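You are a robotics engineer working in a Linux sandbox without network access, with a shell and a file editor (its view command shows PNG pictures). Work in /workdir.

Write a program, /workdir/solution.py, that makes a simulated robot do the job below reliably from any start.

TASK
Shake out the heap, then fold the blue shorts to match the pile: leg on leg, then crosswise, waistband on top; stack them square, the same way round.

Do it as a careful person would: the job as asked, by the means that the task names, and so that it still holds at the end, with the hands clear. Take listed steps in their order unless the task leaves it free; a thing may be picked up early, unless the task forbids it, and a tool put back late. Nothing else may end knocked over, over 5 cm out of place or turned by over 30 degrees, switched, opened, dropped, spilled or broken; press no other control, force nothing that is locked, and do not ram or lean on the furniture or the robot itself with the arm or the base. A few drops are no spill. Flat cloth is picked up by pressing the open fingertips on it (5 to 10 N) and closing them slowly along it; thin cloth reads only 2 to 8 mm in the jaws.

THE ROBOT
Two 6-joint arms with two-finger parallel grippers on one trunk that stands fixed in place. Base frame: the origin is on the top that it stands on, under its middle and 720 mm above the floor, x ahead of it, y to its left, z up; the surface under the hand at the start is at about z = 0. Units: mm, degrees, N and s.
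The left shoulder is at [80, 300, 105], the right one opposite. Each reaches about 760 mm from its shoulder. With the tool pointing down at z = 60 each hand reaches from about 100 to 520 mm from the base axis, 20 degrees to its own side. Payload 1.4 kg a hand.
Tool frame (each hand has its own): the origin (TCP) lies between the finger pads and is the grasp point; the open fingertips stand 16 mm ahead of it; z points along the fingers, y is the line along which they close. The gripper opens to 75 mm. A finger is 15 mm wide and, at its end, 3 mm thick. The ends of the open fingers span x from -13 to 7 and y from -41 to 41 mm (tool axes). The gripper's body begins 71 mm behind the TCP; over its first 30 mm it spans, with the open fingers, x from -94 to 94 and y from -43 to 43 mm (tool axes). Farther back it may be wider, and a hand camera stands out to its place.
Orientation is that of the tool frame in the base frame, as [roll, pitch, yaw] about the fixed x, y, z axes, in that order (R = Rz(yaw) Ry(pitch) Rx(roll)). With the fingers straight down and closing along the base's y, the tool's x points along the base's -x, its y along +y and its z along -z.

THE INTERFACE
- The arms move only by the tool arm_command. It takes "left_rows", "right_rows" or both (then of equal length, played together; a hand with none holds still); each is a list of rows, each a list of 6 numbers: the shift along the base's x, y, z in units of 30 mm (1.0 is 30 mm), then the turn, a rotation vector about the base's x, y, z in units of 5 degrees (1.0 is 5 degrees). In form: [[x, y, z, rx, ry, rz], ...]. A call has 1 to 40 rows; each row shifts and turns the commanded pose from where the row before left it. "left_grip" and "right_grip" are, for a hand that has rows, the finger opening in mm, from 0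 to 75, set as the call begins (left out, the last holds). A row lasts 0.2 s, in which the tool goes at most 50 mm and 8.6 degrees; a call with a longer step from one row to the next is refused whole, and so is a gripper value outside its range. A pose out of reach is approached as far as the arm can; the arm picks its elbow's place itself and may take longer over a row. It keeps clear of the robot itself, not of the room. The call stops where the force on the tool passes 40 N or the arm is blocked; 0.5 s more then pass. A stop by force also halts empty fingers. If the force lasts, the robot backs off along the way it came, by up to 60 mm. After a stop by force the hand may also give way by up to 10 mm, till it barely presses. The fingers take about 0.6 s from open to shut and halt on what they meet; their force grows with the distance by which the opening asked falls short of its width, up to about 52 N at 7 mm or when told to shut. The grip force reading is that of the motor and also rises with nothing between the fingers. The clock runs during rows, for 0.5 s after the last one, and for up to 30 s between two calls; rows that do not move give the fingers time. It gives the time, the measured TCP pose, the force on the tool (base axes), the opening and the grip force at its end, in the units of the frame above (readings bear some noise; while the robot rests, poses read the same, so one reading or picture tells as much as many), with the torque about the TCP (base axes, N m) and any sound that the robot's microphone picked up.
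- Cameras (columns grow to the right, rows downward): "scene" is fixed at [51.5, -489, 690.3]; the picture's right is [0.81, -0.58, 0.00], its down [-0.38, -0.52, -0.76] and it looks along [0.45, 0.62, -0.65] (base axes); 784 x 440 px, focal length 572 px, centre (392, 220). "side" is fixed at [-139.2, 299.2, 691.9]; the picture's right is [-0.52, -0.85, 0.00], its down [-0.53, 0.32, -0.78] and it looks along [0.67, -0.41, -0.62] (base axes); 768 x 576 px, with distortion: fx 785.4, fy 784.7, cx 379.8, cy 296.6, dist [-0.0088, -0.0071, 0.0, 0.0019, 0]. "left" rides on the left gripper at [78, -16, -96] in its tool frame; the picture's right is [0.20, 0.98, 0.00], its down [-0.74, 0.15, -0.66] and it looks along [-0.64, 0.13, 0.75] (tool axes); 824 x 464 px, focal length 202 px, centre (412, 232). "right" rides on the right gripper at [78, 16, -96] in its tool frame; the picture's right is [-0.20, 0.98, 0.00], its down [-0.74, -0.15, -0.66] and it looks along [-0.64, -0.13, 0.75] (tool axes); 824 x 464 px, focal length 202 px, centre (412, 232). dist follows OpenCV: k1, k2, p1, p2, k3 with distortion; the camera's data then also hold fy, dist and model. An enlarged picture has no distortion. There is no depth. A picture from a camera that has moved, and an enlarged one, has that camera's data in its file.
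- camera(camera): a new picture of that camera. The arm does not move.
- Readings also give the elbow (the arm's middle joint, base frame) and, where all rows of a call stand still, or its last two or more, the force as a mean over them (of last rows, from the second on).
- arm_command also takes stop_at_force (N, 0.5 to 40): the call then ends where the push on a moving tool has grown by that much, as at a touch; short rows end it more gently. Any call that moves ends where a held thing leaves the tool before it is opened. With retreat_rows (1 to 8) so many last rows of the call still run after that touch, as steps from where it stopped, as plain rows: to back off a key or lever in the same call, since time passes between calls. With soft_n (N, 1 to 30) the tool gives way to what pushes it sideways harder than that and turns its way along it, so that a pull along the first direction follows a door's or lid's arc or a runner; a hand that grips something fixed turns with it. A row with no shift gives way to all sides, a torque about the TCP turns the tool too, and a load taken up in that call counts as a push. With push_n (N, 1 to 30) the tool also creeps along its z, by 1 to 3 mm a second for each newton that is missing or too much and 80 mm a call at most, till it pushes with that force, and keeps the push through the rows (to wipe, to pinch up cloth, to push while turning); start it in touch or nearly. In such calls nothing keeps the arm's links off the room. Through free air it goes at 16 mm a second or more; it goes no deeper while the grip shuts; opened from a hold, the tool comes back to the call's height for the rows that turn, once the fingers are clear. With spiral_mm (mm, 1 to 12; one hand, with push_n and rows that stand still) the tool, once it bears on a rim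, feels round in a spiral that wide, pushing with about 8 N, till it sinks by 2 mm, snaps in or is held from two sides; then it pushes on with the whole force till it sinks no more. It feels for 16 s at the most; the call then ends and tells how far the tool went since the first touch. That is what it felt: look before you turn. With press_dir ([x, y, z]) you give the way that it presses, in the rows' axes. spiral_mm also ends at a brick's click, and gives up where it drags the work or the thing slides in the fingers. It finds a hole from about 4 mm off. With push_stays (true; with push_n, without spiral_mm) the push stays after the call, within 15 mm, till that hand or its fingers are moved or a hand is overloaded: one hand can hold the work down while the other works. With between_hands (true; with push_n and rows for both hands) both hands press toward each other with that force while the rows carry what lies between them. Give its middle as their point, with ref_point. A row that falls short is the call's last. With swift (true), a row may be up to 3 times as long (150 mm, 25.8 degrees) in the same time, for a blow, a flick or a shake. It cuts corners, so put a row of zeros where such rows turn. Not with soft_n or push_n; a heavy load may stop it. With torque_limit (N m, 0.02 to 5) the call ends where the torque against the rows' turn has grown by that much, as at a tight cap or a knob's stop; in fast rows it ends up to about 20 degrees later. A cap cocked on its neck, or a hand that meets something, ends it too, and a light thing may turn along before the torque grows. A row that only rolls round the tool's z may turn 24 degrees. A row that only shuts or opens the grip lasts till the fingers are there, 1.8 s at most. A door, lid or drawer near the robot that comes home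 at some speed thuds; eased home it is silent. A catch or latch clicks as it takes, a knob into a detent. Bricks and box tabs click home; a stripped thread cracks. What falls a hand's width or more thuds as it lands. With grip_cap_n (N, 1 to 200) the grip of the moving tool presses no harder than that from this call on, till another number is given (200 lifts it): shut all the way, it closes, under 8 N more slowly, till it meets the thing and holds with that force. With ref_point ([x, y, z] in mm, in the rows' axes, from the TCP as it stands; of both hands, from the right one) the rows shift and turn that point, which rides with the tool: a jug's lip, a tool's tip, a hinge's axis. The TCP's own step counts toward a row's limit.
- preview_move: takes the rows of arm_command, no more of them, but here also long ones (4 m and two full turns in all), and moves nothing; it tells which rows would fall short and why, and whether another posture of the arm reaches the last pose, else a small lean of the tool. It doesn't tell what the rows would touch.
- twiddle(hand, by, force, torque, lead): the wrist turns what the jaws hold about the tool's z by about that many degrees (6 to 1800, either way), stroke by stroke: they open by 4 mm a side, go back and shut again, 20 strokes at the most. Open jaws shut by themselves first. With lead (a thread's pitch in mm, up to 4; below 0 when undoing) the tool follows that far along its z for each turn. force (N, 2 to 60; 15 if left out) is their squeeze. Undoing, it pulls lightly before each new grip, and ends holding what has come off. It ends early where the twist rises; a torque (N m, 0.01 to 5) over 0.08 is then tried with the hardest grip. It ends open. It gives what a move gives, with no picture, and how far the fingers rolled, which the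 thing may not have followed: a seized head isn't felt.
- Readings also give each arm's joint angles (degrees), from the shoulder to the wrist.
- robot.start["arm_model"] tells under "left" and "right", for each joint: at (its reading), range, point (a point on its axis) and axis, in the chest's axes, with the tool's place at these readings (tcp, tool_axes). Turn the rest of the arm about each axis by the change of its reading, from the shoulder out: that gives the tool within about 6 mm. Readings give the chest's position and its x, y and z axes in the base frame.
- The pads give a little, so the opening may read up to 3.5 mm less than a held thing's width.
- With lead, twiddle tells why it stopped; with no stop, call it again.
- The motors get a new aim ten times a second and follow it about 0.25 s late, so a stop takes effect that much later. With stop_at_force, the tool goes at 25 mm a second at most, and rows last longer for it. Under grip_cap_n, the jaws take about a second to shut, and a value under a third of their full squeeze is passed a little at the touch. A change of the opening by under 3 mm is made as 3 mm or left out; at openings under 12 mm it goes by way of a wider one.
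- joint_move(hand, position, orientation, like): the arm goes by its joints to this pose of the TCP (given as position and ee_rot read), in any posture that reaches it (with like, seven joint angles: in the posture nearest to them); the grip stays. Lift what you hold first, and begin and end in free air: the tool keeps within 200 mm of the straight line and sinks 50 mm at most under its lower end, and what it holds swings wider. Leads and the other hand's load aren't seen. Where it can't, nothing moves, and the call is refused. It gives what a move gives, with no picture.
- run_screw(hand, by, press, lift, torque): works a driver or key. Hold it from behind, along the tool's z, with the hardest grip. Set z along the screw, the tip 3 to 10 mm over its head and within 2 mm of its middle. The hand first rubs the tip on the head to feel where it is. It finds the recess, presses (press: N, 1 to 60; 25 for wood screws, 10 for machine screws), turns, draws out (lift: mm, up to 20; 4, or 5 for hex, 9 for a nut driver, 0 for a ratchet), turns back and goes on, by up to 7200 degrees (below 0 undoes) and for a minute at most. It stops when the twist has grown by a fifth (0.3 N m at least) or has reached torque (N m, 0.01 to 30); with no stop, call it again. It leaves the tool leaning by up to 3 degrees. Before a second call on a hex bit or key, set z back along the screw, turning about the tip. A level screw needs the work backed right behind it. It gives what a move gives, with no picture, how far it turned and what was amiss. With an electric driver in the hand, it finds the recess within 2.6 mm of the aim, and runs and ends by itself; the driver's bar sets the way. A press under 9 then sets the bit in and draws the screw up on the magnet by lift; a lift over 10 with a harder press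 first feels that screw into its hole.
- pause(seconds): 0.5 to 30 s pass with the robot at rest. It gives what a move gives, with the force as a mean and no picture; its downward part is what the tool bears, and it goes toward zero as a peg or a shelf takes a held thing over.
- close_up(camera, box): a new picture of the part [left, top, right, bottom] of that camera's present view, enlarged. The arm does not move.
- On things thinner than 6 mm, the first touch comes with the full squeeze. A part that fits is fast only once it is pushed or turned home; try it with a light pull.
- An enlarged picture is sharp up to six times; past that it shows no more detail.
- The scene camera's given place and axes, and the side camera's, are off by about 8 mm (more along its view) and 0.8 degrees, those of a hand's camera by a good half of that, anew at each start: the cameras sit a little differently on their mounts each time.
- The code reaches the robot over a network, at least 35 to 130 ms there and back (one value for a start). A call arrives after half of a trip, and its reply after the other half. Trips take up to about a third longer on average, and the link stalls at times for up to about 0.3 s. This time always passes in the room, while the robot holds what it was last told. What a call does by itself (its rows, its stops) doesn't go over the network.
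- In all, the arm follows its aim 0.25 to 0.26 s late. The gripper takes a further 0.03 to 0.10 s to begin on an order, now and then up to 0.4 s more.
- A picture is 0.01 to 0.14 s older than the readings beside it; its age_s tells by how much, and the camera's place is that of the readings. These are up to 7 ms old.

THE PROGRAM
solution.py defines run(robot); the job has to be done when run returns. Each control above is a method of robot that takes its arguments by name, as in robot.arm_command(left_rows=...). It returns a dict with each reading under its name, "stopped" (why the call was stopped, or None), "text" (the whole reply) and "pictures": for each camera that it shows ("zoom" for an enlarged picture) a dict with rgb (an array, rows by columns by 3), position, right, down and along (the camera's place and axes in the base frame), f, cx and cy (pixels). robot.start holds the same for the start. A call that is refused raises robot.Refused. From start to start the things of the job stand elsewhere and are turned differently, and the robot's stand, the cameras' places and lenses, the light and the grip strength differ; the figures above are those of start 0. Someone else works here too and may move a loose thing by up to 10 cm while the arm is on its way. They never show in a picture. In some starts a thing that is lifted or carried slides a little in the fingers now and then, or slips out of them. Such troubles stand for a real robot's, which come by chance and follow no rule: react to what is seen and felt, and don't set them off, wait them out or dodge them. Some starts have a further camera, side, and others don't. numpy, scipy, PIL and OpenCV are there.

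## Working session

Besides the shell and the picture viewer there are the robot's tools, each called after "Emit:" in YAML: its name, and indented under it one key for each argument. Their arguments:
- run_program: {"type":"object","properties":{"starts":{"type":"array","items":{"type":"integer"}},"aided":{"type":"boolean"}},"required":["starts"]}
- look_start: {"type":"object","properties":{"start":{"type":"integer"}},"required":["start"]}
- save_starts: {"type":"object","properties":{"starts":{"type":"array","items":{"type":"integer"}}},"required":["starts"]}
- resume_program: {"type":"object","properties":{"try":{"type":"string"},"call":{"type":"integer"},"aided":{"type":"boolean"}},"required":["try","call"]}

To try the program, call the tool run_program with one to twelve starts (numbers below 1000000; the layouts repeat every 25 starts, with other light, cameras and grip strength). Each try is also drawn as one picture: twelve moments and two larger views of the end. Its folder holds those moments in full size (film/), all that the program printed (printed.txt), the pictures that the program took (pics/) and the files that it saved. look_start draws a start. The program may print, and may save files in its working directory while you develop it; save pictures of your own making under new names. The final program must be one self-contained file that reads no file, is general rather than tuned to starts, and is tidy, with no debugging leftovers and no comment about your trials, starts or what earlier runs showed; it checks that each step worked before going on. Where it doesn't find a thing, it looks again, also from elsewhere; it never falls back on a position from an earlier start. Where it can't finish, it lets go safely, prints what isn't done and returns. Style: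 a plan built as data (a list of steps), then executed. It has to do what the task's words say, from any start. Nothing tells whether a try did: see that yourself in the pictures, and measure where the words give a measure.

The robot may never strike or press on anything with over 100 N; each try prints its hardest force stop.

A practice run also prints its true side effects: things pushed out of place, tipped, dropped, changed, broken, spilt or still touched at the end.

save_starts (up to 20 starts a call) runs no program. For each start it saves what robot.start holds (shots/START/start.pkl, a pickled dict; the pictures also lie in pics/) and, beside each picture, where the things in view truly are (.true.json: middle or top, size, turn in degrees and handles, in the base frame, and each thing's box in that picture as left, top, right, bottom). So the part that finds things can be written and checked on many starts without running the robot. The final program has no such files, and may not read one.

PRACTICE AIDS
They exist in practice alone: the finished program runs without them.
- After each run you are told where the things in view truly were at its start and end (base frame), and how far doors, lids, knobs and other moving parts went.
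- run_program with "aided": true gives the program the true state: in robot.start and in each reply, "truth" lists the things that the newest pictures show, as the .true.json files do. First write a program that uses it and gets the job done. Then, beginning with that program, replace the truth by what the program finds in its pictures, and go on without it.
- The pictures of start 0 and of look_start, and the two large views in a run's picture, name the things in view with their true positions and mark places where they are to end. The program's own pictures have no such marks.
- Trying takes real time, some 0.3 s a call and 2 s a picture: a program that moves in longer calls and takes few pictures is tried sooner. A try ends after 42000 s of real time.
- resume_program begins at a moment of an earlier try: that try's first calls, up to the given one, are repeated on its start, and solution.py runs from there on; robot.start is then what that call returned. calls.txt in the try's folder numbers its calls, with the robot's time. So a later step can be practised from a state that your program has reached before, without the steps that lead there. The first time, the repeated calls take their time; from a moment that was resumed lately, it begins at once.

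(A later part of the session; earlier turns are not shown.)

Emit:
run_program:
  starts: [460,461,462,463,464,465,466,467,468,469,470,471]

```text
start 460: the program ran to its end; ended at 376 s after 255 calls; force stops 0; side effects: none; picture: runs/057_start460/film.png
truly, at the start (base frame, mm): blue shorts middle [437.0, 148.0, 34.0], its own corners (two of the hem, then the upper outer ends) [[476.0, 123.0, 1.0], [512.0, 248.0, 1.0], [414.0, 283.0, 5.0], [339.0, 153.0, 2.0]], the middle of its top edge [443.0, 226.0, 1.0], 18% lying open; folded shorts middle [450.0, -295.0, 34.0], turned 93.0 degrees; folded shorts middle [469.0, -293.0, 18.0], turned 90.0 degrees; clothes board middle [454.0, -298.0, 5.0], turned 92.0 degrees
truly, at the end (base frame, mm): blue shorts middle [453.0, -311.0, 56.0], its own corners (two of the hem, then the upper outer ends) [[432.0, -186.0, 59.0], [451.0, -171.0, 44.0], [304.0, -289.0, 70.0], [340.0, -297.0, 43.0]], the middle of its top edge [313.0, -431.0, 54.0], 28% lying open; table gas stove middle [80.0, -720.0, 50.0], turned -90.0 degrees; folded shorts middle [451.0, -297.0, 34.0], turned 92.0 degrees; folded shorts middle [470.0, -294.0, 18.0], turned 90.0 degrees; clothes board middle [455.0, -299.0, 5.0], turned 92.0 degrees; clay pot middle [450.0, -780.0, 43.0], turned 90.0 degrees
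Could not lay the legs' side on the pile's: the jaws did not catch all of the cloth.
Could not lay the legs' side on the pile's: the jaws did not catch all of the cloth.
The shorts lie folded on the pile.

start 461: the program ran to its end; ended at 264 s after 161 calls; force stops 0; side effects: none; picture: runs/057_start461/film.png
truly, at the start (base frame, mm): blue shorts middle [462.0, 167.0, 34.0], its own corners (two of the hem, then the upper outer ends) [[508.0, 167.0, 1.0], [471.0, 292.0, 1.0], [369.0, 267.0, 5.0], [377.0, 117.0, 2.0]], the middle of its top edge [425.0, 236.0, 1.0], 18% lying open; folded shorts middle [388.0, -271.0, 34.0], turned 94.0 degrees; folded shorts middle [407.0, -270.0, 18.0], turned 91.0 degrees; clothes board middle [393.0, -274.0, 5.0], turned 93.0 degrees; clay pot middle [400.0, -730.0, 43.0], turned 90.0 degrees
truly, at the end (base frame, mm): blue shorts middle [393.0, -291.0, 54.0], its own corners (two of the hem, then the upper outer ends) [[297.0, -135.0, 47.0], [334.0, -159.0, 44.0], [252.0, -270.0, 62.0], [294.0, -259.0, 43.0]], the middle of its top edge [275.0, -426.0, 48.0], 29% lying open; clay pot middle [400.0, -730.0, 43.0], turned 90.0 degrees; folded shorts middle [388.0, -271.0, 34.0], turned 94.0 degrees; folded shorts middle [407.0, -270.0, 18.0], turned 91.0 degrees; table gas stove middle [30.0, -670.0, 50.0], turned -90.0 degrees; clothes board middle [393.0, -274.0, 5.0], turned 93.0 degrees
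The shorts lie folded on the pile.

start 462: the program ran to its end; ended at 266 s after 170 calls; force stops 0; side effects: none; picture: runs/057_start462/film.png
truly, at the start (base frame, mm): blue shorts middle [421.0, 96.0, 34.0], its own corners (two of the hem, then the upper outer ends) [[467.0, 92.0, 1.0], [442.0, 219.0, 1.0], [338.0, 205.0, 5.0], [332.0, 55.0, 2.0]], the middle of its top edge [391.0, 168.0, 1.0], 18% lying open; folded shorts middle [447.0, -342.0, 34.0], turned 94.0 degrees; folded shorts middle [465.0, -340.0, 18.0], turned 91.0 degrees; clothes board middle [451.0, -345.0, 5.0], turned 92.0 degrees
truly, at the end (base frame, mm): blue shorts middle [458.0, -356.0, 53.0], its own corners (two of the hem, then the upper outer ends) [[391.0, -198.0, 57.0], [435.0, -200.0, 44.0], [328.0, -322.0, 83.0], [308.0, -322.0, 64.0]], the middle of its top edge [324.0, -493.0, 62.0], 30% lying open; folded shorts middle [447.0, -342.0, 34.0], turned 94.0 degrees; folded shorts middle [466.0, -340.0, 18.0], turned 91.0 degrees; clothes board middle [451.0, -345.0, 5.0], turned 92.0 degrees; table gas stove middle [80.0, -720.0, 50.0], turned -90.0 degrees; clay pot middle [450.0, -780.0, 43.0], turned 90.0 degrees
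The shorts lie folded on the pile.

start 463: the program ran to its end; ended at 556 s after 298 calls; force stops 0; side effects: none; picture: runs/057_start463/film.png
truly, at the start (base frame, mm): blue shorts middle [255.0, 246.0, 34.0], its own corners (two of the hem, then the upper outer ends) [[297.0, 265.0, 1.0], [210.0, 362.0, 1.0], [129.0, 297.0, 5.0], [199.0, 165.0, 2.0]], the middle of its top edge [192.0, 292.0, 1.0], 18% lying open; folded shorts middle [510.0, -101.0, 34.0], turned 138.0 degrees; folded shorts middle [522.0, -87.0, 18.0], turned 136.0 degrees; clothes board middle [515.0, -100.0, 5.0], turned 137.0 degrees; table gas stove middle [566.0, -665.0, 50.0], turned -45.0 degrees
truly, at the end (base frame, mm): blue shorts middle [281.0, 181.0, 14.0], its own corners (two of the hem, then the upper outer ends) [[481.0, 106.0, 31.0], [297.0, 420.0, -25.0], [246.0, 235.0, 1.0], [170.0, -42.0, 1.0]], the middle of its top edge [245.0, 123.0, 23.0], 50% lying open; folded shorts middle [510.0, -101.0, 34.0], turned 138.0 degrees; folded shorts middle [522.0, -87.0, 18.0], turned 136.0 degrees
truly, parts that move: table gas stove knob turns from 0 (shut) to 150 (open) degrees: 0 at the start, 0 to 0 on the way, 0 at the end
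Could not spread the shorts by their waistband: the hands held only a part of the waistband.
Could not spread the shorts by their waistband: the hands held only a part of the waistband.
Could not spread the shorts by their waistband: a leg lies over the waistband.
Could not spread the shorts by their waistband: the hands held only a part of the waistband.
Could not spread the shorts by their waistband: the hands did not hold the waistband.
Could not spread the shorts by their waistband: the hands held only a part of the waistband.
Could not spread the shorts by their waistband: the hands held only a part of the waistband.
Could not spread the shorts by their waistband: a leg lies over the waistband.
Could not spread the shorts by their waistband: the hands held only a part of the waistband.
Could not spread the shorts by their waistband: the hands did not hold the waistband.
Not done: spread the shorts by their waistband; lay the legs side by side; fold leg on leg; see where the pile is; fold crosswise onto the pile; lay the waistband on the pile's; lay the legs' side on the pile's; smooth the shorts; have the stack square.

start 464: the program ran to its end; ended at 262 s after 159 calls; force stops 0; side effects: none; picture: runs/057_start464/film.png
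truly, at the start (base frame, mm): blue shorts middle [396.0, 134.0, 34.0], its own corners (two of the hem, then the upper outer ends) [[442.0, 141.0, 1.0], [385.0, 258.0, 1.0], [289.0, 218.0, 5.0], [320.0, 72.0, 2.0]], the middle of its top edge [348.0, 196.0, 1.0], 18% lying open; folded shorts middle [346.0, -314.0, 34.0], turned 92.0 degrees; folded shorts middle [365.0, -311.0, 18.0], turned 89.0 degrees; clothes board middle [350.0, -318.0, 5.0], turned 90.0 degrees
truly, at the end (base frame, mm): blue shorts middle [349.0, -328.0, 53.0], its own corners (two of the hem, then the upper outer ends) [[289.0, -156.0, 42.0], [327.0, -202.0, 44.0], [208.0, -309.0, 62.0], [202.0, -283.0, 56.0]], the middle of its top edge [209.0, -463.0, 47.0], 31% lying open; folded shorts middle [346.0, -314.0, 34.0], turned 92.0 degrees; folded shorts middle [365.0, -311.0, 18.0], turned 89.0 degrees; clothes board middle [350.0, -318.0, 5.0], turned 90.0 degrees; clay pot middle [350.0, -780.0, 43.0], turned 90.0 degrees
The shorts lie folded on the pile.

start 465: the program ran to its end; ended at 236 s after 139 calls; force stops 0; side effects: none; picture: runs/057_start465/film.png
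truly, at the start (base frame, mm): blue shorts middle [388.0, 185.0, 34.0], its own corners (two of the hem, then the upper outer ends) [[435.0, 182.0, 1.0], [406.0, 309.0, 1.0], [304.0, 292.0, 5.0], [300.0, 142.0, 2.0]], the middle of its top edge [357.0, 257.0, 1.0], 18% lying open; folded shorts middle [334.0, -343.0, 34.0], turned 92.0 degrees; folded shorts middle [354.0, -340.0, 18.0], turned 89.0 degrees; clothes board middle [339.0, -347.0, 5.0], turned 90.0 degrees
truly, at the end (base frame, mm): blue shorts middle [340.0, -360.0, 53.0], its own corners (two of the hem, then the upper outer ends) [[281.0, -182.0, 46.0], [319.0, -259.0, 44.0], [199.0, -311.0, 72.0], [187.0, -324.0, 47.0]], the middle of its top edge [202.0, -480.0, 61.0], 30% lying open; folded shorts middle [335.0, -343.0, 34.0], turned 92.0 degrees; folded shorts middle [354.0, -340.0, 18.0], turned 89.0 degrees; clothes board middle [339.0, -347.0, 5.0], turned 90.0 degrees; clay pot middle [350.0, -780.0, 43.0], turned 90.0 degrees
The shorts lie folded on the pile.

start 466: the program ran to its end; ended at 234 s after 141 calls; force stops 0; side effects: none; picture: runs/057_start466/film.png
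truly, at the start (base frame, mm): blue shorts middle [384.0, 216.0, 34.0], its own corners (two of the hem, then the upper outer ends) [[428.0, 201.0, 1.0], [433.0, 331.0, 1.0], [329.0, 340.0, 5.0], [288.0, 196.0, 2.0]], the middle of its top edge [371.0, 293.0, 1.0], 18% lying open; folded shorts middle [394.0, -256.0, 34.0], turned 95.0 degrees; folded shorts middle [413.0, -255.0, 18.0], turned 92.0 degrees; clothes board middle [399.0, -259.0, 5.0], turned 93.0 degrees; clay pot middle [400.0, -730.0, 43.0], turned 90.0 degrees
truly, at the end (base frame, mm): blue shorts middle [399.0, -274.0, 54.0], its own corners (two of the hem, then the upper outer ends) [[316.0, -115.0, 56.0], [378.0, -173.0, 44.0], [256.0, -258.0, 76.0], [258.0, -237.0, 48.0]], the middle of its top edge [282.0, -414.0, 53.0], 28% lying open; clay pot middle [400.0, -730.0, 43.0], turned 90.0 degrees; table gas stove middle [30.0, -670.0, 50.0], turned -90.0 degrees; folded shorts middle [394.0, -256.0, 34.0], turned 95.0 degrees; folded shorts middle [413.0, -255.0, 18.0], turned 92.0 degrees
truly, parts that move: table gas stove cartridge cover turns from 0 (shut) to 110 (open) degrees: -0 at the start, -0 to -0 on the way, -0 at the end
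The shorts lie folded on the pile.

start 467: the program ran to its end; ended at 269 s after 159 calls; force stops 0; side effects: none; picture: runs/057_start467/film.png
truly, at the start (base frame, mm): blue shorts middle [395.0, 225.0, 34.0], its own corners (two of the hem, then the upper outer ends) [[438.0, 207.0, 1.0], [449.0, 337.0, 1.0], [346.0, 352.0, 5.0], [298.0, 210.0, 2.0]], the middle of its top edge [386.0, 302.0, 1.0], 18% lying open; folded shorts middle [387.0, -245.0, 34.0], turned 88.0 degrees; folded shorts middle [408.0, -246.0, 18.0], turned 85.0 degrees; clothes board middle [391.0, -248.0, 5.0], turned 87.0 degrees; clay pot middle [400.0, -730.0, 43.0], turned 90.0 degrees
truly, at the end (base frame, mm): blue shorts middle [389.0, -268.0, 54.0], its own corners (two of the hem, then the upper outer ends) [[314.0, -100.0, 42.0], [375.0, -124.0, 44.0], [233.0, -242.0, 69.0], [272.0, -249.0, 43.0]], the middle of its top edge [254.0, -402.0, 59.0], 30% lying open; clay pot middle [400.0, -730.0, 43.0], turned 90.0 degrees; table gas stove middle [30.0, -670.0, 50.0], turned -90.0 degrees; folded shorts middle [388.0, -245.0, 34.0], turned 88.0 degrees; folded shorts middle [408.0, -246.0, 18.0], turned 85.0 degrees
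truly, parts that move: table gas stove cartridge cover turns from 0 (shut) to 110 (open) degrees: -0 at the start, -0 to -0 on the way, -0 at the end
The shorts lie folded on the pile.

start 468: the program ran to its end; ended at 240 s after 139 calls; force stops 0; side effects: none; picture: runs/057_start468/film.png
truly, at the start (base frame, mm): blue shorts middle [425.0, 208.0, 34.0], its own corners (two of the hem, then the upper outer ends) [[471.0, 199.0, 1.0], [456.0, 328.0, 1.0], [352.0, 322.0, 5.0], [333.0, 174.0, 2.0]], the middle of its top edge [401.0, 282.0, 1.0], 18% lying open; folded shorts middle [349.0, -272.0, 34.0], turned 94.0 degrees; folded shorts middle [368.0, -271.0, 18.0], turned 91.0 degrees; clothes board middle [353.0, -276.0, 5.0], turned 93.0 degrees; clay pot middle [350.0, -680.0, 43.0], turned 90.0 degrees
truly, at the end (base frame, mm): blue shorts middle [349.0, -296.0, 54.0], its own corners (two of the hem, then the upper outer ends) [[290.0, -161.0, 43.0], [312.0, -147.0, 44.0], [200.0, -268.0, 49.0], [251.0, -289.0, 43.0]], the middle of its top edge [215.0, -430.0, 51.0], 28% lying open; clay pot middle [350.0, -680.0, 43.0], turned 90.0 degrees; folded shorts middle [349.0, -272.0, 34.0], turned 94.0 degrees; folded shorts middle [368.0, -271.0, 18.0], turned 91.0 degrees; table gas stove middle [-20.0, -620.0, 50.0], turned -90.0 degrees; clothes board middle [354.0, -276.0, 5.0], turned 93.0 degrees; table gas stove cartridge cover middle [-28.0, -740.0, 92.0], turned to -0.0 degrees (shut 0.0, open 110.0)
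truly, parts that move: table gas stove cartridge cover turns from 0 (shut) to 110 (open) degrees: -0 at the start, -0 to -0 on the way, -0 at the end
The shorts lie folded on the pile.

start 469: the program ran to its end; ended at 578 s after 339 calls; force stops 0; side effects: none; picture: runs/057_start469/film.png
truly, at the start (base frame, mm): blue shorts middle [337.0, 128.0, 34.0], its own corners (two of the hem, then the upper outer ends) [[374.0, 100.0, 1.0], [417.0, 223.0, 1.0], [321.0, 263.0, 5.0], [239.0, 137.0, 2.0]], the middle of its top edge [347.0, 205.0, 1.0], 18% lying open; folded shorts middle [338.0, -340.0, 34.0], turned 87.0 degrees; folded shorts middle [358.0, -343.0, 18.0], turned 84.0 degrees; clothes board middle [341.0, -344.0, 5.0], turned 86.0 degrees
truly, at the end (base frame, mm): blue shorts middle [411.0, 37.0, 12.0], its own corners (two of the hem, then the upper outer ends) [[557.0, 105.0, -34.0], [558.0, -3.0, -6.0], [256.0, -11.0, 22.0], [341.0, 154.0, 13.0]], the middle of its top edge [356.0, 65.0, 17.0], 44% lying open; folded shorts middle [338.0, -340.0, 34.0], turned 87.0 degrees; folded shorts middle [358.0, -343.0, 18.0], turned 84.0 degrees; clothes board middle [341.0, -344.0, 5.0], turned 86.0 degrees
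Could not spread the shorts by their waistband: a leg lies doubled over.
Could not fold leg on leg: the legs do not lie on each other.
Could not spread the shorts by their waistband: the hands held only a part of the waistband.
Could not spread the shorts by their waistband: the hands held only a part of the waistband.
Could not spread the shorts by their waistband: the hands held only a part of the waistband.
Could not spread the shorts by their waistband: the hands held only a part of the waistband.
Could not spread the shorts by their waistband: the hands held only a part of the waistband.
Could not spread the shorts by their waistband: the hands held only a part of the waistband.
Could not spread the shorts by their waistband: the hands held only a part of the waistband.
Could not spread the shorts by their waistband: the arms were stopped (stopped in row 4 (left hand): the held thing left the tool; the commanded pose is now the measured one).
Could not spread the shorts by their waistband: the hands held only a part of the waistband.
Not done: spread the shorts by their waistband; lay the legs side by side; fold leg on leg; see where the pile is; fold crosswise onto the pile; lay the waistband on the pile's; lay the legs' side on the pile's; smooth the shorts; have the stack square.

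start 470: the program ran to its end; ended at 254 s after 141 calls; force stops 0; side effects: none; picture: runs/057_start470/film.png
truly, at the start (base frame, mm): blue shorts middle [472.0, 200.0, 34.0], its own corners (two of the hem, then the upper outer ends) [[517.0, 189.0, 1.0], [510.0, 319.0, 1.0], [406.0, 319.0, 5.0], [378.0, 172.0, 2.0]], the middle of its top edge [452.0, 276.0, 1.0], 18% lying open; folded shorts middle [394.0, -249.0, 34.0], turned 89.0 degrees; folded shorts middle [414.0, -249.0, 18.0], turned 87.0 degrees; clothes board middle [398.0, -253.0, 5.0], turned 88.0 degrees; clay pot middle [400.0, -730.0, 43.0], turned 90.0 degrees
truly, at the end (base frame, mm): blue shorts middle [391.0, -271.0, 54.0], its own corners (two of the hem, then the upper outer ends) [[307.0, -110.0, 31.0], [364.0, -117.0, 44.0], [254.0, -251.0, 50.0], [287.0, -230.0, 45.0]], the middle of its top edge [261.0, -398.0, 46.0], 29% lying open; clay pot middle [400.0, -730.0, 43.0], turned 90.0 degrees; table gas stove middle [30.0, -670.0, 50.0], turned -90.0 degrees; folded shorts middle [394.0, -249.0, 34.0], turned 89.0 degrees; folded shorts middle [414.0, -249.0, 18.0], turned 87.0 degrees
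truly, parts that move: table gas stove cartridge cover turns from 0 (shut) to 110 (open) degrees: -0 at the start, -0 to -0 on the way, -0 at the end
The shorts lie folded on the pile.

start 471: the program ran to its end; ended at 281 s after 176 calls; force stops 0; side effects: none; picture: runs/057_start471/film.png
truly, at the start (base frame, mm): blue shorts middle [369.0, 210.0, 34.0], its own corners (two of the hem, then the upper outer ends) [[415.0, 201.0, 1.0], [402.0, 331.0, 1.0], [298.0, 327.0, 5.0], [276.0, 178.0, 2.0]], the middle of its top edge [346.0, 285.0, 1.0], 18% lying open; folded shorts middle [300.0, -274.0, 34.0], turned 91.0 degrees; folded shorts middle [319.0, -271.0, 18.0], turned 89.0 degrees; clothes board middle [304.0, -278.0, 5.0], turned 90.0 degrees
truly, at the end (base frame, mm): blue shorts middle [309.0, -289.0, 55.0], its own corners (two of the hem, then the upper outer ends) [[283.0, -177.0, 44.0], [326.0, -125.0, 45.0], [158.0, -250.0, 48.0], [239.0, -287.0, 43.0]], the middle of its top edge [168.0, -398.0, 49.0], 29% lying open; clay pot middle [300.0, -730.0, 43.0], turned 90.0 degrees; folded shorts middle [300.0, -274.0, 34.0], turned 91.0 degrees; folded shorts middle [319.0, -271.0, 18.0], turned 89.0 degrees; clothes board middle [304.0, -278.0, 5.0], turned 90.0 degrees
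The shorts lie folded on the pile.
```

```bash
cd /workdir; ls; wc -l solution.py; cmp solution.py old/solution_057.py; ls runs tries 2>/dev/null | tail -20
```

```text
V.txt
dev
old
pics
runs
shots
solution.py
src
start0
view
1539 solution.py
048_start458
048_start459
052_start13
053_start22
054_start13
054_start22
055_start389
056_start446
057_start460
057_start461
057_start462
057_start463
057_start464
057_start465
057_start466
057_start467
057_start468
057_start469
057_start470
057_start471
```

Emit:
save_starts:
  starts: [461,462,463,464,465,466,467,468,469,470,471]

```text
shots/461: start.pkl, pics/000_scene.true.json, pics/000_right.true.json, pics/000_left.true.json, pics/000_side.true.json
shots/462: start.pkl, pics/000_scene.true.json, pics/000_right.true.json, pics/000_left.true.json, pics/000_side.true.json
shots/463: start.pkl, pics/000_scene.true.json, pics/000_right.true.json, pics/000_left.true.json, pics/000_side.true.json
shots/464: start.pkl, pics/000_scene.true.json, pics/000_right.true.json, pics/000_left.true.json, pics/000_side.true.json
shots/465: start.pkl, pics/000_scene.true.json, pics/000_right.true.json, pics/000_left.true.json, pics/000_side.true.json
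shots/466: start.pkl, pics/000_scene.true.json, pics/000_right.true.json, pics/000_left.true.json, pics/000_side.true.json
shots/467: start.pkl, pics/000_scene.true.json, pics/000_right.true.json, pics/000_left.true.json, pics/000_side.true.json
shots/468: start.pkl, pics/000_scene.true.json, pics/000_right.true.json, pics/000_left.true.json, pics/000_side.true.json
shots/469: start.pkl, pics/000_scene.true.json, pics/000_right.true.json, pics/000_left.true.json, pics/000_side.true.json
shots/470: start.pkl, pics/000_scene.true.json, pics/000_right.true.json, pics/000_left.true.json, pics/000_side.true.json
shots/471: start.pkl, pics/000_scene.true.json, pics/000_right.true.json, pics/000_left.true.json, pics/000_side.true.json
```

```bash
cd /workdir; python3 dev/um.py 057 460 461 462 464 465 466 467 468 470 471
```

```text
460 near,right,far,left [-16. -13. 278. 287.] size [294. 300.] pile [ 452. -295.]
461 near,right,far,left [-12. -13. 266. 293.] size [278. 306.] pile [ 391. -271.]
462 near,right,far,left [-10. -19. 288. 297.] size [298. 316.] pile [ 447. -337.]
464 near,right,far,left [-16. -13. 272. 311.] size [288. 324.] pile [ 350. -317.]
465 near,right,far,left [-14. -17. 282. 307.] size [296. 324.] pile [ 337. -344.]
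466 near,right,far,left [-10.  -9. 270. 297.] size [280. 306.] pile [ 397. -254.]
467 near,right,far,left [-16. -27. 264. 293.] size [280. 320.] pile [ 388. -243.]
468 near,right,far,left [-16.  -9. 270. 293.] size [286. 302.] pile [ 353. -277.]
470 near,right,far,left [ -8. -19. 266. 299.] size [274. 318.] pile [ 395. -253.]
471 near,right,far,left [-16. -21. 288. 301.] size [304. 322.] pile [ 306. -273.]
```

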